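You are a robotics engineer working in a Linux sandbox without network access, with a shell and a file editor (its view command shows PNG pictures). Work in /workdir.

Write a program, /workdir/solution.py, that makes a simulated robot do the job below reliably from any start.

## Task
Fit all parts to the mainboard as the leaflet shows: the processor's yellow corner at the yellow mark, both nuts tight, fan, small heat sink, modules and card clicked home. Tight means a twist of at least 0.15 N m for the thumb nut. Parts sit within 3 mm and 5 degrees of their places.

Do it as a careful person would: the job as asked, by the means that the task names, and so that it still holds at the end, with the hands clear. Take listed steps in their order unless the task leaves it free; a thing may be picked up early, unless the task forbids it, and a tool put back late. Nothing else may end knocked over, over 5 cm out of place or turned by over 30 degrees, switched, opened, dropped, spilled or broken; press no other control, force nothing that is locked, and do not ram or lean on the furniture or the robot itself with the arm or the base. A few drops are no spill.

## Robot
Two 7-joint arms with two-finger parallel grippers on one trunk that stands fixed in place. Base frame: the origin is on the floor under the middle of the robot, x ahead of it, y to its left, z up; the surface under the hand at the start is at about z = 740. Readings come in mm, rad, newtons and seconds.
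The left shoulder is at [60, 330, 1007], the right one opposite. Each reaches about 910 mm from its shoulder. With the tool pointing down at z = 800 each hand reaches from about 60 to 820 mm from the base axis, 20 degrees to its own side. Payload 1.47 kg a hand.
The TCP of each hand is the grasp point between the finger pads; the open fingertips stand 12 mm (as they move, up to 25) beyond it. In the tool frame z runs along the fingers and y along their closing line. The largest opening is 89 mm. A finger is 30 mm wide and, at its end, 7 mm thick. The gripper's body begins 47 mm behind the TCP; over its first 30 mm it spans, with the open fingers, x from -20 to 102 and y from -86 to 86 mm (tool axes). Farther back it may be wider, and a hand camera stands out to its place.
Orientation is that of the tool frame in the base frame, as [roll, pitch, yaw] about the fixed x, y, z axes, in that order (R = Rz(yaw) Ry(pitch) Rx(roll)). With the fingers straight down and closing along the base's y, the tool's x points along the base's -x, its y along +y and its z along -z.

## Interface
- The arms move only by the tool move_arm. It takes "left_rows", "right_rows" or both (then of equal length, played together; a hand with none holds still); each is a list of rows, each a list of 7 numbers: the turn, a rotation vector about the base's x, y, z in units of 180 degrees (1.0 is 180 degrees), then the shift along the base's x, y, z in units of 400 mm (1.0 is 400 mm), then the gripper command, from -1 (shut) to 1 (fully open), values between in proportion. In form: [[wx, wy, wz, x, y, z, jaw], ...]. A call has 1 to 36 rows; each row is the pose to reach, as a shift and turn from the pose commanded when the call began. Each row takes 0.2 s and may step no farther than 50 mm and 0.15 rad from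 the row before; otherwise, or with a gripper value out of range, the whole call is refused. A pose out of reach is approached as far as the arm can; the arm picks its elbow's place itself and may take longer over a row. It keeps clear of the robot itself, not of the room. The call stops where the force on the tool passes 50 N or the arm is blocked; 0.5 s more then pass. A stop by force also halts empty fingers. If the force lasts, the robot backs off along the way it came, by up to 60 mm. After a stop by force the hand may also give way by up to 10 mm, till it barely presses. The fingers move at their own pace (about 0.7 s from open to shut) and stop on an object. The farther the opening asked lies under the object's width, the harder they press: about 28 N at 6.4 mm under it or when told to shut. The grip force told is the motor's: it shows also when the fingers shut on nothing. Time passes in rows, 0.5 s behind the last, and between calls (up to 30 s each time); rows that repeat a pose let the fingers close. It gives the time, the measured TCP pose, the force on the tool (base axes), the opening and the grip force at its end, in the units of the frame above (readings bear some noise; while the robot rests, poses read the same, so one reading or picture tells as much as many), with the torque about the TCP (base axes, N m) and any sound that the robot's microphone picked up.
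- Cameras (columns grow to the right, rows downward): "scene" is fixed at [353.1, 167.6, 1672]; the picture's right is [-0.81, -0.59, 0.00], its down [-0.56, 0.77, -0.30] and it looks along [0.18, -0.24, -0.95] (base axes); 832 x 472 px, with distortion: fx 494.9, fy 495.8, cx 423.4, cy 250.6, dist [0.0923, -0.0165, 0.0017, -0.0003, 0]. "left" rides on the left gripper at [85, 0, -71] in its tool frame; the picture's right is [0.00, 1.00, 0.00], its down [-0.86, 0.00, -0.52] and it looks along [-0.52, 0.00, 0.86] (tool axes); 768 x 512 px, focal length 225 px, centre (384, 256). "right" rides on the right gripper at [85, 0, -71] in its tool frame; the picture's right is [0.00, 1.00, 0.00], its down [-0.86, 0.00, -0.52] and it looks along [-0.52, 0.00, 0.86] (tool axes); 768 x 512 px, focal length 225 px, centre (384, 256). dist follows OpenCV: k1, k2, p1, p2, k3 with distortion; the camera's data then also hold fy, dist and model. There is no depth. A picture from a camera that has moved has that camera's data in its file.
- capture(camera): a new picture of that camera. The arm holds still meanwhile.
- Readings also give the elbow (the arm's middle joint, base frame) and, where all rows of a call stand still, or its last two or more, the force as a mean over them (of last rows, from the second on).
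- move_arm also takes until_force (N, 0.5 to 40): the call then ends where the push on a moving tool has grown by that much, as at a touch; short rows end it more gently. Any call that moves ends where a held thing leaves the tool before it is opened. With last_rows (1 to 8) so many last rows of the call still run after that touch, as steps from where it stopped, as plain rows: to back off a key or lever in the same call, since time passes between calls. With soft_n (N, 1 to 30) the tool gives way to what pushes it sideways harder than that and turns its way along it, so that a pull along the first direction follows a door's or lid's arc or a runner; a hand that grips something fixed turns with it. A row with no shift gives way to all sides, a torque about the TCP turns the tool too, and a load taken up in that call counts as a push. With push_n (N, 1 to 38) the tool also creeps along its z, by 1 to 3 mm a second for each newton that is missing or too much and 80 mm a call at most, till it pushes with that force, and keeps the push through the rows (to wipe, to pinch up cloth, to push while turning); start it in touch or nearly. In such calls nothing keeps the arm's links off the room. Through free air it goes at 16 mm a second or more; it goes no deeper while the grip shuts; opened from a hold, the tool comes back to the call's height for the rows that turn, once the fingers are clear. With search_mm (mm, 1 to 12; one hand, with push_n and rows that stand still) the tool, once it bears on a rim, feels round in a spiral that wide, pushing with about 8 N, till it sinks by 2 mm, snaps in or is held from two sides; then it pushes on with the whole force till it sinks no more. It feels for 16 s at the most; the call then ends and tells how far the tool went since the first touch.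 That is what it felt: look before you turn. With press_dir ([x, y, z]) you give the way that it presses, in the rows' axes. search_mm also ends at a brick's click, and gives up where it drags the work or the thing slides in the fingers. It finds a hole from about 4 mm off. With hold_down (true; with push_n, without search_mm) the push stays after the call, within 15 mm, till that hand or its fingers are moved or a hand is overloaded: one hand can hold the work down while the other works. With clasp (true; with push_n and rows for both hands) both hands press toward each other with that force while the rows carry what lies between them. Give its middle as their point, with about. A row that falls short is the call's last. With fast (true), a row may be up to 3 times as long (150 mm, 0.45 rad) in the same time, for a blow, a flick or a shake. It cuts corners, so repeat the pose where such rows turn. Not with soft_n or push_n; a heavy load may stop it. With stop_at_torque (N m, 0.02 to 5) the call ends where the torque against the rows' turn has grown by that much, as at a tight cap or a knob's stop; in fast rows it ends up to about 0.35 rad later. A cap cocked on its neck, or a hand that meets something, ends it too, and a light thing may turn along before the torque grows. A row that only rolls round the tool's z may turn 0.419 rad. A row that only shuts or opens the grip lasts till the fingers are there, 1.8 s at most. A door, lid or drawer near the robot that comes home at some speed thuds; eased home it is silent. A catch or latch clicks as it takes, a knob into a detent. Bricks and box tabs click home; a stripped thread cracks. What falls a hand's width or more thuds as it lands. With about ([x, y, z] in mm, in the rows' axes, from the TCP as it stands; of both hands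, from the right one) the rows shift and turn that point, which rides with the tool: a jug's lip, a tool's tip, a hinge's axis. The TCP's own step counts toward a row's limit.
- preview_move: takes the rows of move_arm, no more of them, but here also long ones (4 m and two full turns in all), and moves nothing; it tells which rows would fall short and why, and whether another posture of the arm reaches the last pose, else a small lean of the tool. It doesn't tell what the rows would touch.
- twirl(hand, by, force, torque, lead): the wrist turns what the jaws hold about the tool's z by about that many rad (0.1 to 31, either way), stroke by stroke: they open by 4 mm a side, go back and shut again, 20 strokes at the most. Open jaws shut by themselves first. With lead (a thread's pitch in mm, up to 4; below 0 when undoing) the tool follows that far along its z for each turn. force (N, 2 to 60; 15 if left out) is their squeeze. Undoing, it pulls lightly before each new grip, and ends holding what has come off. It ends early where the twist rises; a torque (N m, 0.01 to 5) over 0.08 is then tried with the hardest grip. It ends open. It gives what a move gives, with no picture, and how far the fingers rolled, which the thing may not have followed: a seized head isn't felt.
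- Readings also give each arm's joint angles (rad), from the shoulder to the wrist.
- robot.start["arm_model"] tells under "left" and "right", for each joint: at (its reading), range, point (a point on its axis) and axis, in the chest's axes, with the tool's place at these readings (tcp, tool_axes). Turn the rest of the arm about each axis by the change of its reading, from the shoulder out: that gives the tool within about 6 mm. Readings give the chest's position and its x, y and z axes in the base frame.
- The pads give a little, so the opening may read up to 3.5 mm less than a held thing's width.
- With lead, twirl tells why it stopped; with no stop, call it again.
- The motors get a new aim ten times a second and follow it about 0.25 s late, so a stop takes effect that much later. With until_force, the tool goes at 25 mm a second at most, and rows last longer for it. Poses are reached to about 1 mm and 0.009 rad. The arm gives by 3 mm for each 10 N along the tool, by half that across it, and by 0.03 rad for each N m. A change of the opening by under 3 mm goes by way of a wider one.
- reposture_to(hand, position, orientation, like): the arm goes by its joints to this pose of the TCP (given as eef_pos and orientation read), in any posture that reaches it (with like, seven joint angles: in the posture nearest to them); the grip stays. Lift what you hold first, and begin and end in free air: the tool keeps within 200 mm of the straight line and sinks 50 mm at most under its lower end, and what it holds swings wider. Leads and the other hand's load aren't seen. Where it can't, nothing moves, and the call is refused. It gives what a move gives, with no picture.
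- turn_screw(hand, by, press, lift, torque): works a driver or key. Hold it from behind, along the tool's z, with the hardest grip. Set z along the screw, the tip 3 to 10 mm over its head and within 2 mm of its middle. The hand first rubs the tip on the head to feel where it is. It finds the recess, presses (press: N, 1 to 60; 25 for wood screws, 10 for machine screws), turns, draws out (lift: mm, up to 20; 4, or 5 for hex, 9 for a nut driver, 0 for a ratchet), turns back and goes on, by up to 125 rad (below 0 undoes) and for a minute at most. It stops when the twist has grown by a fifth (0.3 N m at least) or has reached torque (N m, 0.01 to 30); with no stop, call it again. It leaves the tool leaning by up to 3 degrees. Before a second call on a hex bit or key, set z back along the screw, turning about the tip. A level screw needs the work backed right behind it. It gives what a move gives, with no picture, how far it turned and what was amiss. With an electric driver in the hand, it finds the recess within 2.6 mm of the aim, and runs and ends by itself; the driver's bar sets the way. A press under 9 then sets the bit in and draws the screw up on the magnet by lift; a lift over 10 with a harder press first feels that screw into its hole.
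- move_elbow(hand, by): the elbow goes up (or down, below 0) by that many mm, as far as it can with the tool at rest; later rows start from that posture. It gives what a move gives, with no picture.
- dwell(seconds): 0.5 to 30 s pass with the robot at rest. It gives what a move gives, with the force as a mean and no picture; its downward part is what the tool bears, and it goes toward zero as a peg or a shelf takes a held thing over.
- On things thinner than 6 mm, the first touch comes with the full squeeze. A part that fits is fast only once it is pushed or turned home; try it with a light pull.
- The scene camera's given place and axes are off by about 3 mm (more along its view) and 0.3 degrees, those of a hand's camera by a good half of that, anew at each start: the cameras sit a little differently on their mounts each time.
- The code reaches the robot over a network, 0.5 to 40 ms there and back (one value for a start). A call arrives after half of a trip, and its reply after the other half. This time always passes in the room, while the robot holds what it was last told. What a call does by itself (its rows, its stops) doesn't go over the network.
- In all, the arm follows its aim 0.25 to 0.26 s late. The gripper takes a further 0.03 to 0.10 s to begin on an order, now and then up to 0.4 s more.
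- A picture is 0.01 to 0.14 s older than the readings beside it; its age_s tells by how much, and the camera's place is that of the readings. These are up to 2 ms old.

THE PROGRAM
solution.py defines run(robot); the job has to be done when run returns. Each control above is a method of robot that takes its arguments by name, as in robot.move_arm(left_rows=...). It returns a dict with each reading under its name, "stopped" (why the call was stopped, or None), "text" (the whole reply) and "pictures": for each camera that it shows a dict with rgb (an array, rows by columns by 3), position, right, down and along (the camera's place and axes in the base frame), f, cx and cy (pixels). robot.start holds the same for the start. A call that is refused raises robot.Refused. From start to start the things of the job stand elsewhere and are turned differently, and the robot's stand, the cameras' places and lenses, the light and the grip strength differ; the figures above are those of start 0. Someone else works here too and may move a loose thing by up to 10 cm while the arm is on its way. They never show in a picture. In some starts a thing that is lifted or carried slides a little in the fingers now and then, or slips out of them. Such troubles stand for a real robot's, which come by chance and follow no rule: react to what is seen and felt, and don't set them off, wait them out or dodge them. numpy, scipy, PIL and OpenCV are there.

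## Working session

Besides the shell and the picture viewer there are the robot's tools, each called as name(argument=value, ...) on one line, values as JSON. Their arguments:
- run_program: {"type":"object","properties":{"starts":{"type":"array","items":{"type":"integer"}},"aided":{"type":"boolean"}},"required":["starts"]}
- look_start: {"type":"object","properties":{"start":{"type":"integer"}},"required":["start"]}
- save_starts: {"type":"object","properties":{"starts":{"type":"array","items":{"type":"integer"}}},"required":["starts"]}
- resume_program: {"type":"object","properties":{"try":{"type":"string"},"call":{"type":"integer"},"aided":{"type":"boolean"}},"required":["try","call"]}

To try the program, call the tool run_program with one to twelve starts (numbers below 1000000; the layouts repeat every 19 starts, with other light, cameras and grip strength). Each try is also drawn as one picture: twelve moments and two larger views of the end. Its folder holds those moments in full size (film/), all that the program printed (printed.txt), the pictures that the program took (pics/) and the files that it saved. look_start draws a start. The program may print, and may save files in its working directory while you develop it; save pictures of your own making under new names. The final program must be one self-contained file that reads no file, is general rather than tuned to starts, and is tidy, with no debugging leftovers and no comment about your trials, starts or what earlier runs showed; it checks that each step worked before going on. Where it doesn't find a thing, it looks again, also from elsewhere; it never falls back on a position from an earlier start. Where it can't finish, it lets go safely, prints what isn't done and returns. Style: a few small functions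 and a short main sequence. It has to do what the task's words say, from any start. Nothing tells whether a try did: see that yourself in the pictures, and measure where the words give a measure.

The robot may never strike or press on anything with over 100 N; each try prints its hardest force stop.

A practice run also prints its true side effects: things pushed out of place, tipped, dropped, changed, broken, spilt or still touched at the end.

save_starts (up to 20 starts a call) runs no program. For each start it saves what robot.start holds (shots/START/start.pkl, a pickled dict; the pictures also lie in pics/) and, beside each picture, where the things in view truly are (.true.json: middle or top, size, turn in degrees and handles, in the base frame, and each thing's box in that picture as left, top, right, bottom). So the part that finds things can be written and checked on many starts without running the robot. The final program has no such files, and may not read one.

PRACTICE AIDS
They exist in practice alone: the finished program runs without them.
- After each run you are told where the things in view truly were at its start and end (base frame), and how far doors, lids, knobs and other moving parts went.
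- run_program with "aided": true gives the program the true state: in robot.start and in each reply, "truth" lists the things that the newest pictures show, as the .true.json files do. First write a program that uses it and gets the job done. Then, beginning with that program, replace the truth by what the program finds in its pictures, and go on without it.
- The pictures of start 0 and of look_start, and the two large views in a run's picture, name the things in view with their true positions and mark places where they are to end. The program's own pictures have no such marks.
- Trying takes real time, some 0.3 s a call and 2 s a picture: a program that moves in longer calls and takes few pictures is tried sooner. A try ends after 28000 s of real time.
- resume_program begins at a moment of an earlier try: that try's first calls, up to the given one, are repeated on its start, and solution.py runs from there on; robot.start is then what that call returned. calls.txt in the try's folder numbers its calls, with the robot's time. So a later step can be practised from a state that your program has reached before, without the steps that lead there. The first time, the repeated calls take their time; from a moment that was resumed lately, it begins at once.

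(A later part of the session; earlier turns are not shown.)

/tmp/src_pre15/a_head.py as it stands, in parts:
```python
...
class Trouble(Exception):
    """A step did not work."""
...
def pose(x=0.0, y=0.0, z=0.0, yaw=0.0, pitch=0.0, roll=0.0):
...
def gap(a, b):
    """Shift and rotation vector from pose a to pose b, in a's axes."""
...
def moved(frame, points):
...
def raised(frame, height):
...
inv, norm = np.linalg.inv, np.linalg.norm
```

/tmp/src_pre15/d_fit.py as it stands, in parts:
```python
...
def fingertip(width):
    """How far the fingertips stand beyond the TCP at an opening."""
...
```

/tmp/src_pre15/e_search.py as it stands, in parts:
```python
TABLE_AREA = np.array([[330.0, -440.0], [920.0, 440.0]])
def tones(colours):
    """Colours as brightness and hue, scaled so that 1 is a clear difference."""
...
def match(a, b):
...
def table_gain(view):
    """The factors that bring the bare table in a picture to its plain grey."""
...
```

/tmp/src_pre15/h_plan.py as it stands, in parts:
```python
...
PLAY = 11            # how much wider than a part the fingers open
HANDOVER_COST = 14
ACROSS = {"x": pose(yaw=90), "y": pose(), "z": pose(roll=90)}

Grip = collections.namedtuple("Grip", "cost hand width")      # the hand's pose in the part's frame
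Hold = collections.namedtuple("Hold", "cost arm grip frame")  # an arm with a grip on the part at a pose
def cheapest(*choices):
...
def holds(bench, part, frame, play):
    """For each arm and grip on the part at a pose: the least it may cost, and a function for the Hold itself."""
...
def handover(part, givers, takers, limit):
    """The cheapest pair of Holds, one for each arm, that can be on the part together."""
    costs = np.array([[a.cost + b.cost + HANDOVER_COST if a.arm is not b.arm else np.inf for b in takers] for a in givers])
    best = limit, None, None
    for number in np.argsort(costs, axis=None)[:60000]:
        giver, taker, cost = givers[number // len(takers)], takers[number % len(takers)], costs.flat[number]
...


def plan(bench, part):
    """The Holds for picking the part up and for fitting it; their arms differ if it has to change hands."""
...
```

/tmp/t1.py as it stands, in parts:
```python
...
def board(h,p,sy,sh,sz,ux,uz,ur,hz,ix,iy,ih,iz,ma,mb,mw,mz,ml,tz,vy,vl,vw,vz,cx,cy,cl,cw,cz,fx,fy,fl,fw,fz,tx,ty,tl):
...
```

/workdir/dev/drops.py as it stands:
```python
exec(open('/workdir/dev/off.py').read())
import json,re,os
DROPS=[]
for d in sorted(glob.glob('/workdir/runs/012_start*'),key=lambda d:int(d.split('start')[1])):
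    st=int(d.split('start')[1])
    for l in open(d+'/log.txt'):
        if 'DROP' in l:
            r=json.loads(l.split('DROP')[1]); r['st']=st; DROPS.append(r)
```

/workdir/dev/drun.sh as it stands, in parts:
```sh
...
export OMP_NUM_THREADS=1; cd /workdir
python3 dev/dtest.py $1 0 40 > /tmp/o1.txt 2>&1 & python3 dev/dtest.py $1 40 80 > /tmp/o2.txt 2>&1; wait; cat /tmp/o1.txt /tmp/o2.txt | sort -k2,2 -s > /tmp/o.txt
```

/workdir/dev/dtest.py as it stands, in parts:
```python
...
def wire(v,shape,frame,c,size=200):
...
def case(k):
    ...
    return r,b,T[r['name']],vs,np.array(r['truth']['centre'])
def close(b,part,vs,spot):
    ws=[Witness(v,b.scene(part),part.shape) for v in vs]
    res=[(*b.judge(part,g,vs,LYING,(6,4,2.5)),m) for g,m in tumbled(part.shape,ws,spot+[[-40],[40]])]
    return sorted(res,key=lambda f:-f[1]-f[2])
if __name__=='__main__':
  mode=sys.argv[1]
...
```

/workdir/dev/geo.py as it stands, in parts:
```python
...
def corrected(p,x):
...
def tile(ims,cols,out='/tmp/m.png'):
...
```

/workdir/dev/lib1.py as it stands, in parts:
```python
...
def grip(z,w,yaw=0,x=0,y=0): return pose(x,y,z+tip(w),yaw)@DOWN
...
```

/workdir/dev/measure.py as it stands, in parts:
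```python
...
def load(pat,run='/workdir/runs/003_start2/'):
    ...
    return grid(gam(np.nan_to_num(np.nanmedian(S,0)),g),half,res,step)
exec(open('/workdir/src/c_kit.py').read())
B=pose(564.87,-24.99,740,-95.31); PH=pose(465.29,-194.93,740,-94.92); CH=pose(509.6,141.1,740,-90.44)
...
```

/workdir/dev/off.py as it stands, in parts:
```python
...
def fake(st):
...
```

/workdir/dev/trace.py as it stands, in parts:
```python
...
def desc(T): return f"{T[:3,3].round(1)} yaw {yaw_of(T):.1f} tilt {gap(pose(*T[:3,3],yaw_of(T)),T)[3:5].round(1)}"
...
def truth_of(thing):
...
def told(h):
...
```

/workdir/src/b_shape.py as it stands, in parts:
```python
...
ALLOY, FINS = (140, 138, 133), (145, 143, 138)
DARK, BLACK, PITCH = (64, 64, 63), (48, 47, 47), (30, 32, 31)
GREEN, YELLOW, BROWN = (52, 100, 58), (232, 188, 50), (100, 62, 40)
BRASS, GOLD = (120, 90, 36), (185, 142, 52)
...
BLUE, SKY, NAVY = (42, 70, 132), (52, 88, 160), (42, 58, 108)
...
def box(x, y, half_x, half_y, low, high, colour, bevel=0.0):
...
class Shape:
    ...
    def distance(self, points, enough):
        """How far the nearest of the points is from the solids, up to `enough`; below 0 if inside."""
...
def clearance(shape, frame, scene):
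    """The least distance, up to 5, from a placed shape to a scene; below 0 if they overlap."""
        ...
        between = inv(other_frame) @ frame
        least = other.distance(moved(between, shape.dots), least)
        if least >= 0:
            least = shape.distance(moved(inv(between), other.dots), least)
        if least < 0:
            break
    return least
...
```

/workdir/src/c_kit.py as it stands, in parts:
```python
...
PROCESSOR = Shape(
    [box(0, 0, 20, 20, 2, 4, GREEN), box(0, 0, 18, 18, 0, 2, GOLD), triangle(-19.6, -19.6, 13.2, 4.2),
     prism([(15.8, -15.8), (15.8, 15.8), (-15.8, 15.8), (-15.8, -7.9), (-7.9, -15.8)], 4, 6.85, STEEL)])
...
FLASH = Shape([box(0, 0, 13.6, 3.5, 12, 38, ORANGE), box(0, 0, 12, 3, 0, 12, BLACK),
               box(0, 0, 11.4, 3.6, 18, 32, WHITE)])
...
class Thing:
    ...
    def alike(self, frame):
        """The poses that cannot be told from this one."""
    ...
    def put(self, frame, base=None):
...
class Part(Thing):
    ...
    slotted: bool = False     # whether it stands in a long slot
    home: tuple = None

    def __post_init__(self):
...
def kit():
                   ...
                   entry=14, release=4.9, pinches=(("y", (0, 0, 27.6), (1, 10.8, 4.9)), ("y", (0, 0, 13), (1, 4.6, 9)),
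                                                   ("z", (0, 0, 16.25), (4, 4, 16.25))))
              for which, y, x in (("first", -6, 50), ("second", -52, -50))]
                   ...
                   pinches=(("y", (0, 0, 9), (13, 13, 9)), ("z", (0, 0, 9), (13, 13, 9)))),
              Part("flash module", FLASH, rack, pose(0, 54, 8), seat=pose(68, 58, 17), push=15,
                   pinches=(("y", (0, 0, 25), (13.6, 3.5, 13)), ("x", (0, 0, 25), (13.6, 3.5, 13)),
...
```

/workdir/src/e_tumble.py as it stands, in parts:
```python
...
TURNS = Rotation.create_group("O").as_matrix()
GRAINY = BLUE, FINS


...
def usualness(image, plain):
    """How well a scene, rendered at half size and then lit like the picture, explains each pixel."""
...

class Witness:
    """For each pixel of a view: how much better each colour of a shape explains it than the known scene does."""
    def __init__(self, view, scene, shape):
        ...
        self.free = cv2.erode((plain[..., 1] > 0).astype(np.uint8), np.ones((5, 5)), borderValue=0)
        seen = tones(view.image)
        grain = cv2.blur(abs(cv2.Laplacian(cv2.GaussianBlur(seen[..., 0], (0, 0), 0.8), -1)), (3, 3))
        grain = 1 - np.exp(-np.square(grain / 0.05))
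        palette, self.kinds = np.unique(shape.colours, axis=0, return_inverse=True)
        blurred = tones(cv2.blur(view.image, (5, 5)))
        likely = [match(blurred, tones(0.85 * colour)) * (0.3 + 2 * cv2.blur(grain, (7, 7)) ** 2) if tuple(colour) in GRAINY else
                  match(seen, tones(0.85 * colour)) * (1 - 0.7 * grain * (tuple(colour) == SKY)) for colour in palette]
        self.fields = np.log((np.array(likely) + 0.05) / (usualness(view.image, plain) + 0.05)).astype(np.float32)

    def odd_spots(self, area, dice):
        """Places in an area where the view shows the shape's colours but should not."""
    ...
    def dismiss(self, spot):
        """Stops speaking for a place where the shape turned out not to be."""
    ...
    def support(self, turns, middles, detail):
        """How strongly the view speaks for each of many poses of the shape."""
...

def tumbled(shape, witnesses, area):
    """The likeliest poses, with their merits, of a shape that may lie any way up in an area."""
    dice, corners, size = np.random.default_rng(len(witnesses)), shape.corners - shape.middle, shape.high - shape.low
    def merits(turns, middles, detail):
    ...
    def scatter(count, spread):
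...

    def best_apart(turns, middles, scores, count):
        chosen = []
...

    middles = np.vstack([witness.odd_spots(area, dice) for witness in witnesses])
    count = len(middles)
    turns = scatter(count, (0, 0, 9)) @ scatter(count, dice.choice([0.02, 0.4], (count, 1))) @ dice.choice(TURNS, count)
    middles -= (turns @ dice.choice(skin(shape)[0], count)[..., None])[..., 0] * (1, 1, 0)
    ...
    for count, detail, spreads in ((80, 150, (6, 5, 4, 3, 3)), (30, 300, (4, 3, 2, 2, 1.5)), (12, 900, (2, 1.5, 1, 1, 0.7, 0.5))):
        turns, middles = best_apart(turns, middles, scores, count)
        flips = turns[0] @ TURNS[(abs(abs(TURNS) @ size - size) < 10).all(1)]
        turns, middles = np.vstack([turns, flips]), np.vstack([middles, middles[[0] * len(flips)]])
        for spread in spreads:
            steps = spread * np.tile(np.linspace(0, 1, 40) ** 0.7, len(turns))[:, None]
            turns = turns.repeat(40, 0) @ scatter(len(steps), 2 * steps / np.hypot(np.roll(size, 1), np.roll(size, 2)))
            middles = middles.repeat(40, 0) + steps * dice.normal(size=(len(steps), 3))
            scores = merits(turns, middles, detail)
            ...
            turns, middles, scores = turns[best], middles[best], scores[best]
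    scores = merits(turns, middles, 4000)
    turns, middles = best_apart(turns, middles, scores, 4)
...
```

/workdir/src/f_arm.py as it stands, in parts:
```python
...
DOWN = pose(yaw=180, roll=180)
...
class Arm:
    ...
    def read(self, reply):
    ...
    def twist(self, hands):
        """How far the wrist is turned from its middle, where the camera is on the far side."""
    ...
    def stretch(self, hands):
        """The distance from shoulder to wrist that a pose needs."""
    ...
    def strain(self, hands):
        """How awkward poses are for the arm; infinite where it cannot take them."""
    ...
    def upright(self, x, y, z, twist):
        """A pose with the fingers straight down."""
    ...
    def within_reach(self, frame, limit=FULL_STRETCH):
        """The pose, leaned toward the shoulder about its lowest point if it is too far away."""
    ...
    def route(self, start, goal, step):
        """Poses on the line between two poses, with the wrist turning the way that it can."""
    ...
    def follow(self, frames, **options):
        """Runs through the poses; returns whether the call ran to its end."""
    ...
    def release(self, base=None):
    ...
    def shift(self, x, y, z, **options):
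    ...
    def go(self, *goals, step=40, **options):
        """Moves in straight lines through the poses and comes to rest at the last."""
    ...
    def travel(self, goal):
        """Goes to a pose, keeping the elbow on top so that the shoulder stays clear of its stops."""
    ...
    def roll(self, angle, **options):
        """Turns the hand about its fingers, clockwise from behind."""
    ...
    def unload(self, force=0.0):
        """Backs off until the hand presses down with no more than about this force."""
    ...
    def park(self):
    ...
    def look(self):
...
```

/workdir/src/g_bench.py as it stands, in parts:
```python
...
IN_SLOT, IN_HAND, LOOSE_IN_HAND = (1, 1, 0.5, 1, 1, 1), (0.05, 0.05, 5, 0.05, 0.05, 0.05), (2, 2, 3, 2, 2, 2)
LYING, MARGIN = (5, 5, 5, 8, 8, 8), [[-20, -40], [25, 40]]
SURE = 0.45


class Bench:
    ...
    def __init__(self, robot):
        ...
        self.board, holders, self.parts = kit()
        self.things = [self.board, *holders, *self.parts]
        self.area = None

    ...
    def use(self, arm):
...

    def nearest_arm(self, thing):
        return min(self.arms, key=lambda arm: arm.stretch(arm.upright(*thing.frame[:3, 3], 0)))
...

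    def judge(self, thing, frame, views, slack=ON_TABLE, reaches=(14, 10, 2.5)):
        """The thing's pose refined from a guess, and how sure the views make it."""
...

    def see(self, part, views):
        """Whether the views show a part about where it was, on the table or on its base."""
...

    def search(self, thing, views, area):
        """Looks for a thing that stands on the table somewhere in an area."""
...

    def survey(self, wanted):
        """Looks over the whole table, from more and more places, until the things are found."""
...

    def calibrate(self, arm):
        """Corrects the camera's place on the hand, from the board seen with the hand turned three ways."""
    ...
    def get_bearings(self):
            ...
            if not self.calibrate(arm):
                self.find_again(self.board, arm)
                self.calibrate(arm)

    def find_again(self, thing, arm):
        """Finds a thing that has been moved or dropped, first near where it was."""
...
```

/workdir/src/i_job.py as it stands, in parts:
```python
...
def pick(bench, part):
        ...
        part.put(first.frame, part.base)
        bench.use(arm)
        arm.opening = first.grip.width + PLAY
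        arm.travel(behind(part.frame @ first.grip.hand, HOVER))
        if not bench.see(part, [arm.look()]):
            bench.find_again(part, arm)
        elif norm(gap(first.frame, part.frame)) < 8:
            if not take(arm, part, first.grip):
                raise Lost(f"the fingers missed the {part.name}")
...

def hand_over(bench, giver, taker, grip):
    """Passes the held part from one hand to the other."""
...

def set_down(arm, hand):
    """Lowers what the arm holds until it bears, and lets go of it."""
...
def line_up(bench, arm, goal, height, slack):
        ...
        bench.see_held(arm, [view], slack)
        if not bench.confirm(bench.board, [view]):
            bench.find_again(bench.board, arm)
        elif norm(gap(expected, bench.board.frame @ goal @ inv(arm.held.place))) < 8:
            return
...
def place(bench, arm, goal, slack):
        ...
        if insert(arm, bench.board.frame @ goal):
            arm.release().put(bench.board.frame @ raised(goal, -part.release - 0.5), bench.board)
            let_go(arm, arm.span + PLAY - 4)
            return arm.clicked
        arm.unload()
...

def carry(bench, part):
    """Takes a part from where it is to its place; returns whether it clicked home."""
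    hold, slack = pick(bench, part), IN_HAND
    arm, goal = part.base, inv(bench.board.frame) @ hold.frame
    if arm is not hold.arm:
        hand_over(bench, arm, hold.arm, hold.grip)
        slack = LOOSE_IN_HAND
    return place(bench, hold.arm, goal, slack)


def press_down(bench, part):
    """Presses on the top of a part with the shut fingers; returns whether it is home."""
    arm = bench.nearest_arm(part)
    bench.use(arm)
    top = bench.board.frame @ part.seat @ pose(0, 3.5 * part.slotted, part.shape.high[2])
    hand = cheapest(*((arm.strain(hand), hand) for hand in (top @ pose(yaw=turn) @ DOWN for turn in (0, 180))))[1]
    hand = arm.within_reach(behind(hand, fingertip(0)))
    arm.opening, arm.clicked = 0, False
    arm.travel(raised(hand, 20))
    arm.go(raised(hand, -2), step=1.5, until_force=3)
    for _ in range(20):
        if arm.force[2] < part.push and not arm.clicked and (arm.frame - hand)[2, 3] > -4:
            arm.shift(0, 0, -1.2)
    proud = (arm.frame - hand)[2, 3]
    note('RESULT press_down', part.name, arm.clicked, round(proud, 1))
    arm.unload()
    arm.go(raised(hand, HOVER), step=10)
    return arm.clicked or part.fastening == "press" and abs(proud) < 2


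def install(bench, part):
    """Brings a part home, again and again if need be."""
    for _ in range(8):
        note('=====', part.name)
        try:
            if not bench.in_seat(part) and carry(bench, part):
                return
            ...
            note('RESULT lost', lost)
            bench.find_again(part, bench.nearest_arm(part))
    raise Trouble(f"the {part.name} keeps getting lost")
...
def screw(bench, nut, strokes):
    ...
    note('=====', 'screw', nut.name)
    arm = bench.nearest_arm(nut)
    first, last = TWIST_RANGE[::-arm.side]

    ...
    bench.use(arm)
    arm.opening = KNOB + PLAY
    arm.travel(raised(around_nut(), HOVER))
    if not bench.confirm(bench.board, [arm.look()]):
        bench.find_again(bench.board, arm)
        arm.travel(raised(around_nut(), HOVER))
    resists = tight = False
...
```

View /tmp/m.png

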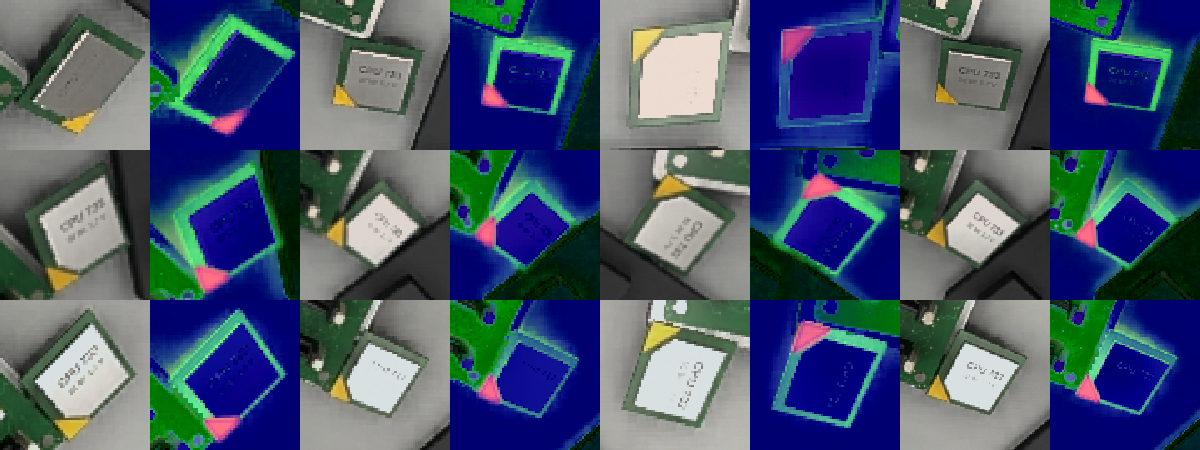

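```bash
cd /workdir; export OMP_NUM_THREADS=1; python3 - <<'E'
p='src/b_shape.py'; s=open(p).read()
s=s.replace("GREEN, YELLOW, BROWN = (52, 100, 58), (232, 188, 50), (100, 62, 40)","GREEN, MOSS, YELLOW, BROWN = (52, 100, 58), (58, 88, 60), (232, 188, 50), (100, 62, 40)")
open(p,'w').write(s)
p='src/c_kit.py'; s=open(p).read()
s=s.replace("[box(0, 0, 20, 20, 2, 4, GREEN)","[box(0, 0, 20, 20, 2, 4, MOSS)")
open(p,'w').write(s)
p='src/e_tumble.py'; s=open(p).read()
old=s[s.index("        seen = tones(view.image)"):s.index("    def odd_spots")]
new='''        palette, self.kinds = np.unique(shape.colours, axis=0, return_inverse=True)
        self.fields = np.log((likelihoods(view.image, palette) + 0.05) / (usualness(view.image, plain) + 0.05))

'''
s=s.replace(old,new)
s=s.replace('''class Witness:''','''def likelihoods(image, palette):
    """How well each colour, in shade, light or glare, explains each pixel.  Fins are told by their grain too."""
    seen, blurred = tones(image), tones(cv2.blur(image, (5, 5)))
    grain = cv2.blur(abs(cv2.Laplacian(cv2.GaussianBlur(seen[..., 0], (0, 0), 0.8), -1)), (3, 3))
    grain = 1 - np.exp(-np.square(grain / 0.05))
    textures = {SKY: (seen, 1 - 0.7 * grain), **dict.fromkeys((BLUE, FINS), (blurred, 0.3 + 2 * cv2.blur(grain, (7, 7)) ** 2))}
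    fields = []
    for colour in palette.astype(np.float32):
        pixels, texture = textures.get(tuple(colour), (seen, 1))
        fields.append(texture * np.max([share * match(pixels, tones(light * colour + glare))
                                        for light, glare, share in ((0.85, 0, 1), (0.6, 0, 0.7), (0.85, 50, 0.7))], 0))
    return np.array(fields, np.float32)


class Witness:''').replace("GRAINY = BLUE, FINS\n","")
s=s.replace("def tumbled(shape, witnesses, area):\n    \"\"\"The likeliest poses, with their merits, of a shape that may lie any way up in an area.\"\"\"",
"def tumbled(shape, witnesses, area, wobble=1):\n    \"\"\"The likeliest poses, with their merits, of a shape that lies any way up in an area; flat if wobble is 0.\"\"\"")
s=s.replace("dice.choice([0.02, 0.4], (count, 1)))","wobble * dice.choice([0.02, 0.4], (count, 1)))")
s=s.replace('''            turns = turns.repeat(40, 0) @ scatter(len(steps), 2 * steps / np.hypot(np.roll(size, 1), np.roll(size, 2)))
''','''            swings = np.maximum(wobble, abs(turns[:, 2])) * 2 / np.hypot(np.roll(size, 1), np.roll(size, 2))
            turns = turns.repeat(40, 0) @ scatter(len(steps), steps * swings.repeat(40, 0))
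''')
open(p,'w').write(s)
p='dev/dtest.py'; s=open(p).read()
old=s[s.index("    res=[(*b.judge"):s.index("if __name__")]
new='''    area=spot+[[-30],[30]]
    res=[(*b.judge(part,g,vs,LYING,(6,4,2.5)),m) for g,m in tumbled(part.shape,ws,area)+tumbled(part.shape,ws,area,0)[:2]]
    res=[(f,s+0.1*min(0,1+clearance(part.shape,f,b.scene(part))),m) for f,s,m in res]
    return sorted(res,key=lambda f:-f[1]-f[2])
'''
s=s.replace(old,new); open(p,'w').write(s)
p='src/b_shape.py'; s=open(p).read()
old=s[s.index("        least = other.distance(moved(between"):s.index("        if least < 0:\n            break")]
s=s.replace(old,"        least = shape.distance(moved(inv(between), other.dots), other.distance(moved(between, shape.dots), least))\n")
open(p,'w').write(s)
E
(python3 dev/dtest.py gc 4,12,27,37,43,58,69,75,29,35 > /tmp/o1.txt 2>&1 &  python3 dev/dtest.py gc 19,23,24,48,76,5,61,73,1,79 > /tmp/o2.txt 2>&1; wait; cat /tmp/o1.txt /tmp/o2.txt)
```

```text
4 processor t16  glob 0.13/1 | 0.68,0.06/0.6 t15 0.69,0.05/0.6 t15
12 processor t13  glob 0.13/2 | 0.85,0.12/0.4 t13 0.85,0.10/0.5 t13
27 processor t0   glob 0.46/2 | 0.97,0.30/1.1 t1 0.97,0.30/1.1 t1
37 processor t10  glob 0.04/1 | 0.79,0.09/0.9 t10 0.79,0.08/0.9 t10
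43 processor t172 glob 0.84/0 | 0.85,0.39/0.6 t172 0.85,0.38/0.6 t172
58 processor t177 glob 0.50/0 | 0.91,0.31/0.6 t178 0.81,0.33/0.6 t178
69 processor t0   glob 0.58/1 | 0.99,0.45/1.2 t0 0.99,0.45/1.2 t0
75 processor t8   glob 0.61/1 | 0.84,0.46/1.1 t5 0.83,0.45/1.1 t5
29 heat sink t90  glob 0.58/1 | 0.50,0.58/1.7 t20 0.48,0.58/2.4 t24
35 sh module t108 glob 0.36/1 | 0.79,0.58/1.2 t109 0.80,0.57/1.2 t108
19 thumb nut t0   glob 0.21/151 0.20/186 0.01/193 0.04/100 | 0.24,-0.00/8.4 t5 0.22,-0.01/8.2 t5
23 thumb nut t22  glob 0.09/204 0.05/1 | 0.74,0.03/0.6 t22 0.72,0.03/0.6 t22
24 thumb nut t0   glob 0.04/2 | 0.35,0.01/8.0 t5 0.35,0.01/8.0 t4
48 thumb nut t90  glob 0.21/2 | 0.52,0.17/1.5 t94 0.52,0.16/1.5 t94
76 thumb nut t90  glob 0.08/2 | 0.42,0.04/1.7 t94 0.40,0.05/1.5 t94
5 heat sink t0   glob 0.19/8 | 0.82,0.16/2.8 t1 0.82,0.16/2.8 t1
61 heat sink t0   glob 0.18/5 | 0.75,0.21/2.9 t0 0.74,0.20/2.9 t0
73 heat sink t0   glob 0.13/191 0.12/2 | 0.76,0.13/3.1 t1 0.77,0.12/3.1 t1
1 ry module t149 glob 0.13/2 | 0.02,-0.04/91.1 t79 0.01,-0.03/99.4 t63
79 ideo card t3   glob 0.12/0 | 0.60,0.05/0.5 t3 0.59,0.05/0.6 t3
```

```bash
cd /workdir; export OMP_NUM_THREADS=1; cat > /tmp/q4.py <<'E'
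exec(open('/workdir/dev/dtest.py').read().split("if __name__")[0])
for k in map(int,sys.argv[1:]):
    r,b,part,vs,c=case(k); sh=part.shape; print(k,c,r['truth']['yaw'])
    ws=[Witness(v,b.scene(part),sh) for v in vs[3:]]
    try: old=pickle.load(open(f'/tmp/dt_old/{k}.pkl','rb')); G=[(old,np.mean([w.support(old[None,:3,:3],moved(old,sh.middle)[None],4000)[0] for w in ws]))]
    except: G=[]
    for g,m in G+tumbled(sh,ws,c[:2]+[[-30],[30]])+tumbled(sh,ws,c[:2]+[[-30],[30]],0):
        f,s=b.judge(part,g,vs[3:],LYING,(6,4,2.5))
        print(f'  m {m:.2f} s {s:.2f}',(moved(g,sh.middle)-c).round(1),g[:3,2].round(2),'>',(moved(f,sh.middle)-c).round(1),f[:3,2].round(2),'clear',round(clearance(sh,f,b.scene(part)),1))
E
(python3 /tmp/q4.py 29 48 > /tmp/o1.txt 2>&1 &  python3 /tmp/q4.py 1 76 > /tmp/o2.txt 2>&1; wait; cat /tmp/o1.txt /tmp/o2.txt)
```

```text
29 [582. 113. 753.] -65.0
  m 0.59 s 0.43 [ 1.3 -0.2  0.2] [0.24 0.15 0.96] > [ 0.1 -0.5 -0.6] [0.34 0.17 0.92] clear 1.2
  m 0.61 s 0.42 [0.7 0.4 1.5] [0.17 0.23 0.96] > [ 0.1 -0.5 -0.6] [0.34 0.17 0.93] clear 1.2
  m 0.60 s 0.46 [1.3 0.7 1.1] [0.13 0.15 0.98] > [4.  0.7 1. ] [0.09 0.08 0.99] clear -1.1
  m 0.58 s 0.48 [-0.2 -0.8  1.4] [ 0.25 -0.02  0.97] > [ 1.  -1.8 -1.4] [0.4  0.06 0.92] clear 0.6
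  m 0.58 s 0.50 [0.3 0.6 0.6] [-0.29 -0.06  0.96] > [ 0.5 -1.   1.3] [-0.31 -0.13  0.94] clear 1.1
  m 0.59 s 0.38 [1.6 0.9 0.1] [0. 0. 1.] > [3.2 0.1 2.2] [-0.03  0.02  1.  ] clear 0.1
  m 0.59 s 0.41 [ 1.4  1.6 -1. ] [0. 0. 1.] > [4.4 2.  1.9] [ 0.03 -0.04  1.  ] clear -1.8
  m 0.58 s 0.44 [-0.6  0.1  0.7] [0. 0. 1.] > [-1.9 -2.6  3.1] [-0.13  0.01  0.99] clear 4.5
  m 0.58 s 0.44 [ 0.5 -0.5  1.8] [0. 0. 1.] > [4.5 2.1 1.3] [0.05 0.07 1.  ] clear -2.0
48 [ 513. -227.  758.] 16.0
  m 0.17 s 0.66 [ 0.9 -0.7  2.3] [-0.26  0.95  0.19] > [ 0.7 -0.5  1.4] [-0.26  0.97  0.04] clear 0.7
  m 0.17 s 0.47 [ 1.1 -1.   0.2] [-0.25  0.96 -0.13] > [ 2.1 -1.  -2. ] [-0.3   0.95 -0.04] clear -3.5
  m 0.17 s 0.54 [ 0.6 -0.9  1.8] [-0.27  0.92  0.27] > [ 1.3 -0.1 -2.2] [-0.22  0.95  0.2 ] clear -1.7
  m 0.16 s 0.63 [ 0.5 -1.3 -1.3] [-0.24  0.92 -0.3 ] > [-0.1 -1.6 -0.7] [-0.31  0.95 -0.08] clear -2.8
  m 0.16 s 0.44 [ 0.3 -1.4 -1.6] [-0.36  0.86 -0.36] > [-0.1 -0.7  0.1] [-0.33  0.91 -0.26] clear -3.7
  m 0.17 s 0.66 [ 0.5 -0.8  0.5] [-0.3   0.95  0.  ] > [ 0.7 -1.2 -0.3] [-0.26  0.96 -0.07] clear -2.4
  m 0.16 s 0.67 [ 0.6 -1.   1.2] [-0.23  0.97  0.  ] > [ 0.8 -1.2 -0.4] [-0.26  0.96 -0.07] clear -2.5
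  m 0.16 s 0.65 [ 0.4 -0.9  1.3] [-0.28  0.96  0.  ] > [ 0.7 -1.2 -0.3] [-0.26  0.96 -0.07] clear -2.4
  m 0.13 s 0.58 [-0.2 -1.4  1.4] [-0.34  0.94  0.  ] > [ 0.8 -1.2 -0.5] [-0.27  0.96 -0.06] clear -2.5
1 [512. 118. 763.] 5.0
  m 0.05 s 0.77 [-0.5  0.1  0.8] [-0.05  0.49 -0.87] > [-0.2 -0.2  1.6] [-0.05  0.52 -0.86] clear -0.4
  m -0.03 s 0.01 [-2.3 44.1 85.9] [-0.31 -0.83  0.46] > [-1.2 45.4 88.4] [-0.29 -0.84  0.46] clear 4.7
  m -0.04 s 0.01 [ -3.6  28.9 120.8] [-0.41 -0.91 -0.02] > [ -3.4  28.7 119.2] [-0.38 -0.92 -0.06] clear 5.0
  m -0.04 s 0.02 [-6.3 30.2 85. ] [-0.38 -0.91  0.15] > [-5.7 30.7 85.6] [-0.39 -0.9   0.19] clear 1.6
  m -0.04 s 0.01 [-6.2 26.8 99.3] [-0.4  -0.91  0.03] > [ -4.1  30.1 102.8] [-0.4  -0.92  0.01] clear 5.0
  m -0.04 s 0.01 [-7.6 27.5 92.2] [-0.41 -0.91  0.  ] > [-5.7 28.1 95.1] [-0.44 -0.9  -0.  ] clear 5.0
  m -0.04 s 0.01 [-9.  27.6 91.1] [-0.41 -0.91  0.  ] > [-6.3 28.6 91.2] [-0.4  -0.92 -0.05] clear 5.0
  m -0.05 s 0.01 [-9.2 27.5 88.8] [0.39 0.92 0.  ] > [-8.6 30.4 89.2] [0.38 0.92 0.02] clear 5.0
  m -0.05 s 0.01 [-10.   25.2  91.9] [0.4  0.92 0.  ] > [-9.4 27.4 88.7] [0.42 0.91 0.  ] clear 4.9
76 [ 503. -209.  758.] 112.0
  m 0.04 s 0.47 [-4.  -4.3 11.6] [ 0.53 -0.02  0.85] > [-4.  -4.6 12.2] [ 0.51 -0.02  0.86] clear -4.9
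  m 0.05 s 0.58 [-4.7 -5.5 10.3] [ 0.41 -0.16  0.9 ] > [-4.2 -8.4 11.1] [ 0.42 -0.19  0.89] clear -4.2
  m 0.05 s 0.28 [-5.5 -7.1  9.5] [ 0.34 -0.22  0.92] > [-6.5 -5.5  8.6] [ 0.36 -0.17  0.92] clear -3.7
  m 0.04 s 0.44 [-3.9 -5.5 10.7] [ 0.53 -0.1   0.84] > [-4.8 -4.2 13.4] [ 0.41 -0.05  0.91] clear -4.6
  m 0.04 s 0.52 [-5.4 -6.7 10.4] [ 0.35 -0.26  0.9 ] > [-3.7 -8.2 11. ] [ 0.45 -0.25  0.86] clear -4.2
  m 0.05 s 0.57 [-0.9  0.3  0.2] [0.92 0.4  0.  ] > [-1.  -0.8 -0.7] [ 0.94  0.34 -0.06] clear -2.8
  m 0.04 s 0.62 [-1.4  0.2  0.2] [0.93 0.36 0.  ] > [-1.  -1.1 -0.9] [ 0.94  0.35 -0.06] clear -3.0
  m 0.04 s 0.60 [-1.3  0.3  0.9] [0.93 0.36 0.  ] > [-1.  -1.1 -0.9] [ 0.94  0.34 -0.06] clear -3.0
  m 0.04 s 0.61 [-1.1  0.   1.4] [0.94 0.34 0.  ] > [-0.9 -0.3  0.3] [0.93 0.37 0.01] clear -0.7
```

```bash
cd /workdir; export OMP_NUM_THREADS=1; python3 - <<'E'
p='src/e_tumble.py'; s=open(p).read()
old=s[s.index("    def best_apart("):s.index("    middles = np.vstack([witness.odd_spots")]
new='''    def survivors(turns, middles, scores, count):
        """The best poses that lie apart, and the very best turned over in the ways that fill the same room."""
        chosen = []
        while len(chosen) < count and scores.max() > -np.inf:
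            chosen.append(scores.argmax())
            offsets = (turns - turns[chosen[-1]]) * size / 2, (middles - middles[chosen[-1]])[..., None]
            scores = np.where(norm(np.concatenate(offsets, 2), axis=(1, 2)) < 10, -np.inf, scores)
        flips = turns[chosen[0]] @ TURNS[(abs(abs(TURNS) @ size - size) < 10).all(1)]
        return np.vstack([turns[chosen], flips]), middles[chosen + chosen[:1] * len(flips)]

'''
s=s.replace(old,new)
s=s.replace('''        turns, middles = best_apart(turns, middles, scores, count)
        flips = turns[0] @ TURNS[(abs(abs(TURNS) @ size - size) < 10).all(1)]
        turns, middles = np.vstack([turns, flips]), np.vstack([middles, middles[[0] * len(flips)]])
''','''        turns, middles = survivors(turns, middles, scores, count)
''')
old=s[s.index("    scores = merits(turns, middles, 4000)"):]
new='''    turns, middles = survivors(turns, middles, merits(turns, middles, 4000), 3)
    frames = np.tile(np.eye(4), (len(turns), 1, 1))
    frames[:, :3, :3], frames[:, :3, 3] = turns, middles - turns @ shape.middle
    return frames


def merit_of(frame, witnesses):
    return np.mean([w.support(frame[None, :3, :3], moved(frame, w.shape.middle[None]), 4000) for w in witnesses])
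'''
s=s.replace(old,new).replace("The likeliest poses, with their merits, of a shape","The likeliest poses of a shape")
open(p,'w').write(s)

p='src/c_kit.py'; s=open(p).read()
s=s.replace("    home: tuple = None\n","    fallen: bool = False      # whether it may lie any way up\n    home: tuple = None\n")
s=s.replace('''Part("flash module", FLASH, rack, pose(0, 54, 8), seat''','''Part("flash module", FLASH, rack, pose(0, 54, 8), period=180, seat''')
s=s.replace('''("z", (0, 0, 16.25), (4, 4, 16.25))))''','''("y", (0, 0, 1.5), (1, 6.2, 1.5)), ("z", (0, 0, 16.25), (4, 4, 16.25))))''')
open(p,'w').write(s)

p='src/g_bench.py'; s=open(p).read()
old=s[s.index("    def nearest_arm("):s.index("    def judge(")]
new='''    def nearest_arm(self, frame):
        """Makes way for the arm that reaches a pose more easily, and returns it."""
        arm = min(self.arms, key=lambda arm: arm.stretch(arm.upright(*frame[:3, 3], 0)))
        self.use(arm)
        return arm

    def in_seat(self, part):
        """Whether a part is so near its seat that no more than a push is needed."""
        errors = abs(np.array([gap(seat, part.frame) for seat in part.alike(self.board.frame @ part.seat)]))
        return (errors < NEAR_SEAT[part.fastening]).all(1).any()

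'''
s=s.replace(old,new)
s=s.replace("SURE = 0.45\n",'''NEAR_SEAT = {"click": (2.5, 2.5, 8, 6, 6, 6), "press": (7, 7, 9, 15, 15, 20),
             "rest": (2.5, 2.5, 2.5, 5, 5, 30), "screw": (2, 2, 3, 5, 5, 30)}
SURE = 0.45
''')
old=s[s.index("    def see(self"):s.index("    def search(")]
new='''    def see(self, thing, arm, views):
        """Whether the views show a thing about where it was.  If not, it is looked for until it is found."""
        if not isinstance(thing, Part):
            return self.confirm(thing, views) or self.find_moved(thing, arm)
        if thing.base is not None and not self.see(thing.base, arm, views):
            return False
        slack = (IN_SLOT, (4, 2.5)) if thing.base or thing.fallen else ()
        return self.confirm(thing, views, *slack) or thing.fastening == "screw" and not thing.fallen or self.find_fallen(thing)

    def see_held(self, arm, views, slack, turns=(0,)):
        """Measures how far the held part has slid in the fingers, and which of these turns it has."""
        part = arm.held
        slack = np.sqrt(np.kron(np.eye(2), np.square(part.frame[:3, :3].T)) @ np.square(slack))
        found = [self.judge(part, raised(part.frame @ pose(yaw=turn), -slide), views, slack, (6, 2.5)) + (slide,)
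                 for turn in turns for slide in (0, 4)]
        frame, sure, _ = max(found, key=lambda f: f[1] - f[2] / 80)
        if sure > SURE:
            part.put(frame, arm)
        note('   held', truth_of(part))

'''
s=s.replace(old,new)
old=s[s.index("    def survey(self"):s.index("    def calibrate(")]
new='''    def surveys(self):
        """Looks over the whole table from more and more places; yields all its views so far."""
        views = []
        for stations in SURVEYS:
            for arm in self.arms:
                self.use(arm)
                new = [arm.look_at(x, y * arm.side, 230, twist) for x, y, twist in stations]
                gain = np.mean([table_gain(view) for view in new], 0).astype(np.float32)
                arm.gain = arm.gain * gain
                for view in new:
                    view.image *= gain
                views += new
            yield views

    def survey(self, wanted):
        for views in self.surveys():
            wanted = [thing for thing in wanted if not self.search(thing, views, TABLE_AREA)]
            if not wanted:
                return
        raise Trouble("not found: " + ", ".join(thing.name for thing in wanted))

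'''
s=s.replace(old,new)
s=s.replace("                self.find_again(self.board, arm)","                self.find_moved(self.board, arm)")
old=s[s.index("    def find_again("):]
new='''    def find_moved(self, thing, arm):
        """Finds a thing that has been pushed over the table, first near where it was."""
        note('RESULT find_moved', thing.name)
        spot = thing.frame[:2, 3]
        views = [arm.look_at(*spot, 190, twist) for twist in (-80, 80)]
        if not self.search(thing, views, spot + [[-160], [160]]):
            self.survey([thing])

    def look_round(self, frame, height):
        """Three views of a place, from a hand that keeps off what stands behind the work."""
        arm, (x, y) = self.nearest_arm(frame), np.clip(frame[:2, 3], self.area[0], self.area[1] - (50, 0))
        return [arm.look_at(x, y, height, twist) for twist in sorted((-100, 0, 100), reverse=bool(arm.twist(arm.aim) > 0))]

    def usual_places(self, part, views):
        """How sure the views make it that a part is in its holder or its seat; with its pose and its base."""
        return [(*self.judge(part, base.frame @ place, views, IN_SLOT, (6, 2.5))[::-1], base)
                for base, place in (part.home, (self.board, part.seat)) if base is not None]

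    def suspects(self, part, views, area):
        """Yields the poses in an area at which the views suggest a part, the likeliest first."""
        for sure, frame, _ in self.usual_places(part, views):
            if sure > 0.3:
                yield frame
        witnesses = [Witness(view, self.scene(part), part.shape) for view in views]
        for _ in range(3):
            frame = tumbled(part.shape, witnesses, area)[0]
            yield frame
            for witness in witnesses:
                witness.dismiss(moved(frame, part.shape.middle))

    def examine(self, part, guess, views):
        """Whether close views show a part near a guess, lying any way up; if so its pose is corrected."""
        scene, spot = self.scene(part), moved(guess, part.shape.middle)
        witnesses = [Witness(view, scene, part.shape) for view in views]
        found = [(sure + 0.15 + merit_of(frame, witnesses), frame, base) for sure, frame, base in self.usual_places(part, views)
                 if sure > SURE and norm(moved(frame, part.shape.middle) - spot) < 30]
        for frame in [guess, *(f for wobble in (0, 1) for f in tumbled(part.shape, witnesses, spot[:2] + [[-30], [30]], wobble))]:
            frame, sure = self.judge(part, frame, views, LYING, (6, 4, 2.5))
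            room, merit = clearance(part.shape, frame, scene), merit_of(frame, witnesses)
            if sure > SURE and room > -4 and merit > 0:
                found.append((sure + merit + 0.05 * min(0, room + 1), frame, None))
        if found:
            score, frame, base = max(found, key=lambda f: f[0])
            part.put(frame, base)
            part.fallen = base is None
            note('RESULT found', part.name, desc(frame), f'{score:.2f}', getattr(base, 'name', ''), truth_of(part))
        return bool(found)

    def find_fallen(self, part):
        """Finds a part that has been dropped or moved, first near where it was, then all over the table."""
        views, spot = self.look_round(part.frame, 190), part.frame[:2, 3]
        for base in self.bases:
            if norm(base.frame[:2, 3] - spot) < 200 and not self.confirm(base, views):
                self.search(base, views, base.frame[:2, 3] + [[-130], [130]])
        near = self.suspects(part, views, np.clip(spot + [[-170], [170]], *self.area + MARGIN))
        far = (frame for views in self.surveys() for frame in self.suspects(part, views[-4:], self.area + 2 * MARGIN))
        for guess in itertools.chain(near, far):
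            if self.examine(part, guess, self.look_round(guess @ pose(*part.shape.middle), 110)):
                return
        raise Trouble(f"the {part.name} cannot be found")
'''
s=s.replace(old,new)
s=s.replace("LYING, MARGIN = (5, 5, 5, 8, 8, 8), [[-20, -40], [25, 40]]","LYING, MARGIN = (5, 5, 5, 8, 8, 8), np.array([[-20, -40], [25, 40]])")
s=s.replace("        self.things = [self.board, *holders, *self.parts]\n","        self.bases = [self.board, *holders]\n        self.things = self.bases + self.parts\n")
open(p,'w').write(s)

p='dev/dtest.py'; s=open(p).read()
old=s[s.index("def close("):]
new='''def truth_of(*a): return ''
if __name__=='__main__':
  mode=sys.argv[1]
  for k in (range(int(sys.argv[2]),int(sys.argv[3])) if len(sys.argv)==4 else map(int,sys.argv[2].split(','))):
    if k>=len(DROPS) or not DROPS[k]['truth']: continue
    r,b,part,vs,c=case(k); sh=part.shape; t=time.time()
    out=f"{k} {r['name'][-9:]:9s} t{r['truth']['tilt']:<3d}"
    ab=np.array([r['a'],r['b']]); area=np.clip([ab.min(0)-130,ab.max(0)+130],*(b.area+MARGIN)); ok=False
    def note(*a):
        global out
        if a[0]=='RESULT found': out+=f' {a[3]} {a[4]}'
    for g in b.suspects(part,vs[:3],area):
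        d=norm((moved(g,sh.middle)-c)[:2]); out+=f' /{d:.0f}'
        if d<30:
            ok=b.examine(part,g,vs[3:])
            if ok: break
    if ok:
        f=part.frame; out+=f' err {norm(moved(f,sh.middle)-c):.1f} t{np.degrees(np.arccos(np.clip(f[2,2],-1,1))):.0f}'
        im=np.hstack([wire(v,sh,f,c) for v in vs[3:]]); cv2.putText(im,str(k),(2,12),0,0.5,(255,255,255)); Image.fromarray(im).save(f'/tmp/dt/{k}.png')
        if norm(moved(f,sh.middle)-c)<5: pickle.dump(f,open(f'/tmp/dt/{k}.pkl','wb'))
    print(out,'' if ok else 'MISS',f'{time.time()-t:.0f}s',flush=True)
'''
s=s.replace(old,new); open(p,'w').write(s)
E
(python3 dev/dtest.py gc 29,35,1,37,74 > /tmp/o1.txt 2>&1 &  python3 dev/dtest.py gc 19,23,24,48,76,21,27 > /tmp/o2.txt 2>&1; wait; cat /tmp/o1.txt /tmp/o2.txt)
```

```text
29 heat sink t90  /1 1.33  err 0.6 t89  49s
35 sh module t108 /1 1.37  err 1.3 t108  30s
1 ry module t149 /2 0.63  err 3.3 t152  35s
37 processor t10  /1 0.89  err 0.9 t10  37s
74 heat sink t90  /2 1.57  err 0.3 t89  54s
19 thumb nut t0   /0 0.77 parts holder err 0.4 t0  23s
23 thumb nut t22  /204 /1 0.73  err 0.7 t22  35s
24 thumb nut t0   /0 0.61 parts holder err 0.4 t0  24s
48 thumb nut t90  /1 0.81  err 1.5 t88  33s
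76 thumb nut t90  /2 0.70  err 0.9 t90  31s
21 lock cell t45  /0 1.02 parts holder err 0.5 t90  24s
27 processor t0   /1 1.58 parts holder err 1.0 t0  29s
```

```bash
cd /workdir; export OMP_NUM_THREADS=1; python3 - <<'E'
p='src/h_plan.py'; s=open(p).read()
old=s[s.index("def plan(bench"):]
new='''def fitting_holds(bench, part):
    return holds(bench, part, raised(bench.board.frame @ part.seat, part.release + 0.5), PLAY - 4)


def affordable(costs, hold, limit):
    return [hold(number) for number in np.argsort(costs)[:4000] if hold(number).cost < limit]


def plan(bench, part):
    """The Holds for picking the part up and for fitting it; their arms differ if it has to change hands."""
    (picks, pick_hold), (fits, fit_hold) = holds(bench, part, part.frame, PLAY), fitting_holds(bench, part)
    best = LIMIT, None, None
    for number in np.argsort(picks + fits):
        if picks[number] + fits[number] < best[0] and pick_hold(number).cost + fits[number] < best[0]:
            best = cheapest(best, (pick_hold(number).cost + fit_hold(number).cost, pick_hold(number), fit_hold(number)))
    if best[0] > picks.min() + fits.min() + HANDOVER_COST:
        givers, takers = affordable(picks, pick_hold, best[0]), affordable(fits, fit_hold, best[0])
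        best = cheapest(best, handover(part, givers, takers, best[0]))
    if best[1] is None:
        raise Trouble(f"the hands cannot bring the {part.name} to its place")
    note('plan', part.name, f'{best[0]:.1f}', *(told(h) for h in best[1:]))
    return best[1:]


def plan_taking(bench, giver):
    """The Hold with which the other arm can take over what an arm holds, and fit it."""
    part = giver.held
    giving = Hold(0, giver, Grip(0, inv(part.place), giver.span), part.frame)
    taking = handover(part, [giving], affordable(*fitting_holds(bench, part), LIMIT), LIMIT)[2]
    if taking is None:
        raise Trouble(f"the {part.name} cannot change hands")
    return taking
'''
s=s.replace(old,new).replace("HANDOVER_COST = 14\n","HANDOVER_COST, LIMIT = 14, 80\n")
s=s.replace("for b in takers] for a in givers])\n    best = limit, None, None\n","for b in takers] for a in givers])\n    best = limit, None, None\n")
open(p,'w').write(s)

p='src/g_bench.py'; s=open(p).read()
s=s.replace('''            part.put(frame, base)
            part.fallen = base is None
''','''            part.put(frame if base else self.judge(part, frame, views, LYING, (4, 2.5))[0], base)
            part.fallen = base is None
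''')
open(p,'w').write(s)

p='src/i_job.py'; s=open(p).read()
s=s.replace('''        if not bench.see(part, [arm.look()]):
            bench.find_again(part, arm)
        elif norm(gap(first.frame, part.frame)) < 8:
''','''        if bench.see(part, arm, [arm.look()]) and norm(gap(first.frame, part.frame)) < 8:
''')
old=s[s.index("def hand_over("):s.index("def set_down(")]
new='''def hand_over(bench, giver, hold):
    """Passes the held part to the other hand; returns the Hold that it is to be fitted with."""
    part, taker = giver.held, hold.arm
    for _ in range(4):
        giver.travel(meeting_pose([(giver, inv(part.place)), (taker, hold.grip.hand)]) @ inv(part.place))
        taker.opening, expected = hold.grip.width + PLAY, part.frame
        taker.travel(behind(expected @ hold.grip.hand, 130))
        taker.go(behind(expected @ hold.grip.hand, 35))
        bench.see_held(giver, [giver.look(), taker.look()], LOOSE_IN_HAND, range(0, part.period, 90))
        if norm(gap(expected, part.frame)) < 15 and take(taker, part, hold.grip):
            giver.held = None
            let_go(giver, giver.span + 6, 130)
            giver.park()
            return hold
        taker.go(behind(taker.aim, 90))
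        hold = plan_taking(bench, giver)
    raise Trouble(f"the {part.name} does not change hands")


'''
s=s.replace(old,new)
s=s.replace('''        if not bench.confirm(bench.board, [view]):
            bench.find_again(bench.board, arm)
        elif norm(gap(expected''','''        if bench.see(bench.board, arm, [view]) and norm(gap(expected''')
old=s[s.index("def carry("):s.index("def install(")]
new='''def carry(bench, part):
    """Takes a part from where it is to its place; returns whether it clicked home."""
    hold = pick(bench, part)
    slack = LOOSE_IN_HAND if part.fallen or part.base is not hold.arm else IN_HAND
    if part.base is not hold.arm:
        hold = hand_over(bench, part.base, hold)
    return place(bench, hold.arm, inv(bench.board.frame) @ hold.frame, slack)


def press_down(bench, part):
    """Draws a part over its seat with the shut fingers and presses on it; returns whether it is home."""
    arm = bench.nearest_arm(part.frame)
    seat = cheapest(*((norm(gap(seat, part.frame)), seat) for seat in part.alike(bench.board.frame @ part.seat)))[1]
    top = seat @ pose(0, 3.5 * part.slotted, part.shape.high[2])
    hand = cheapest(*((arm.strain(hand), hand) for hand in (top @ pose(yaw=turn) @ DOWN for turn in (0, 180))))[1]
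    hand = arm.within_reach(behind(hand, fingertip(0)))
    x, y, _, _, _, yaw = gap(seat, part.frame)
    touch = seat @ pose(x, y, 0, yaw) @ inv(seat) @ hand
    arm.opening, arm.clicked = 0, False
    arm.travel(raised(touch, 20))
    arm.go(raised(touch, -2), step=1.5, until_force=3)
    if norm((x, y, yaw)) > 1.5:
        arm.follow(arm.route(arm.aim, raised(hand, (arm.aim - hand)[2, 3] - 1), 1))
    for _ in range(20):
        if arm.force[2] < part.push and not arm.clicked and (arm.frame - hand)[2, 3] > -4:
            arm.shift(0, 0, -1.2)
    proud = (arm.frame - hand)[2, 3]
    note('RESULT press_down', part.name, arm.clicked, round(proud, 1))
    arm.unload()
    arm.go(raised(hand, HOVER), step=10)
    if arm.clicked or abs(proud) < 1.5:
        part.put(seat, bench.board)
    return arm.clicked or abs(proud) < 1.5


'''
s=s.replace(old,new)
s=s.replace("            bench.find_again(part, bench.nearest_arm(part))","            bench.find_fallen(part)")
s=s.replace("    arm = bench.nearest_arm(nut)\n","    arm = bench.nearest_arm(nut.frame)\n").replace('''    bench.use(arm)
    arm.opening = KNOB + PLAY''','''    arm.opening = KNOB + PLAY''')
s=s.replace('''    if not bench.confirm(bench.board, [arm.look()]):
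        bench.find_again(bench.board, arm)
''','''    if not bench.see(bench.board, arm, [arm.look()]):
''')
s=s.replace('''            arm.release().put(bench.board.frame @ raised(goal, -part.release - 0.5), bench.board)
''','''            arm.release().put(bench.board.frame @ raised(goal, -part.release - 0.5), bench.board)
            part.fallen = False
''')
open(p,'w').write(s)
E
cat > /tmp/p3.py <<'E'
exec(open('/workdir/dev/dtest.py').read().split("if __name__")[0])
for k in (range(int(sys.argv[1]),int(sys.argv[2])) if len(sys.argv)==3 else map(int,sys.argv[1].split(','))):
    r=DROPS[k]; b=fake(r['st']); T={t.name:t for t in b.things}; part=T[r['name']]
    try: f=pickle.load(open(f'/tmp/dt/{k}.pkl','rb'))
    except: print(k,'no pose'); continue
    if norm(moved(f,part.shape.middle)-r['truth']['centre'])>5: print(k,r['name'],'bad pose'); continue
    part.put(f); t=time.time(); room=clearance(part.shape,f,b.scene(part))
    done=[]
    for p in b.parts[:b.parts.index(part)]:
        if clearance(p.shape,b.board.frame@p.seat,[(part.shape,f)])>0: p.put(b.board.frame@p.seat,b.board)
        else: p.place=None
    try:
        h=plan(b,part); o=f'{"HAND" if h[0].arm is not h[1].arm else "    "} {told(h[0])} {told(h[1])}'
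    except Trouble as e:
        pk=affordable(*holds(b,part,part.frame,PLAY),80); o=f'NONE picks {len(pk)} '+(told(cheapest(*pk)) if pk else '')
    print(k,f"{r['name'][-9:]:9s} t{r['truth']['tilt']} z{r['truth']['centre'][2]-740:.0f}",re.sub(r' +',' ',o),f'{time.time()-t:.0f}s',flush=True)
E
(timeout 550 python3 /tmp/p3.py 0 40 > /tmp/o1.txt 2>&1 & timeout 550 python3 /tmp/p3.py 40 80 > /tmp/o2.txt 2>&1; wait; cat /tmp/o1.txt /tmp/o2.txt | sort -k2,2 -s | sed -E 's/ tip \[[^]]*\]//g; s/ st [0-9]+ tw -?[0-9]+//g')
```

```text
47 clock cell bad pose
3 fan       t19 z15  [l 6.5 w50 tilt 20] [l 4.5 w50 tilt 0] 3s
40 fan       t0 z25  [l 4.1 w50 tilt 0] [l 4.6 w50 tilt 0] 3s
2 heat sink t0 z9  [l 5.6 w26 tilt 1] [l 5.1 w26 tilt 0] 5s
5 heat sink t0 z15  [r 3.5 w52 tilt 1] [r 3.5 w52 tilt 0] 5s
44 heat sink t0 z15  [r 3.8 w52 tilt 0] [r 3.7 w52 tilt 0] 5s
52 heat sink t180 z9 HAND [l 8.4 w26 tilt 31] [r 6.7 w26 tilt 10] 27s
6 ideo card t58 z17 NONE picks 0  35s
46 ideo card t122 z24 HAND [l 26.0 w58 tilt 33] [r 8.2 w6 tilt 10] 32s
53 ideo card t118 z16 NONE picks 0  18s
0 lock cell t90 z22 NONE picks 0  71s
50 lock cell t74 z30 NONE picks 0  63s
4 processor t16 z10  [r 5.4 w40 tilt 6] [r 8.0 w40 tilt 10] 5s
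12 processor t13 z8  [r 6.6 w40 tilt 4] [r 7.6 w40 tilt 10] 0s
43 processor t172 z6 HAND [r 4.1 w40 tilt 2] [l 6.8 w40 tilt 0] 27s
1 ry module t149 z23 HAND [r 8.7 w6 tilt 28] [l 3.9 w6 tilt 0] 31s
8 ry module t117 z29 HAND [l 14.6 w32 tilt 47] [r 3.3 w6 tilt 0] 19s
11 ry module t109 z9 HAND [l 18.8 w32 tilt 20] [r 3.5 w6 tilt 0] 19s
42 ry module t85 z18 HAND [l 22.3 w32 tilt 7] [r 3.4 w6 tilt 0] 23s
49 ry module t56 z17 NONE picks 0  18s
54 ry module t2 z24  [l 6.2 w6 tilt 2] [l 3.6 w6 tilt 0] 0s
55 ry module t4 z24  [l 3.8 w6 tilt 5] [l 3.7 w6 tilt 0] 0s
9 sh module t90 z3 HAND [r 16.3 w27 tilt 2] [l 3.9 w7 tilt 0] 37s
41 sh module t90 z3 HAND [r 8.6 w27 tilt 1] [l 11.9 w7 tilt 30] 61s
7 thumb nut t90 z10  [r 8.8 w22 tilt 36] [r 10.0 w22 tilt 50] 8s
10 thumb nut t90 z18  [r 9.6 w22 tilt 37] [r 9.9 w22 tilt 50] 1s
45 thumb nut t0 z16  [r 2.9 w22 tilt 3] [r 3.6 w22 tilt 0] 7s
48 thumb nut t90 z18  [r 12.6 w22 tilt 43] [r 11.2 w22 tilt 50] 44s
51 thumb nut t90 z10  [r 10.7 w22 tilt 50] [r 9.6 w22 tilt 40] 1s
```

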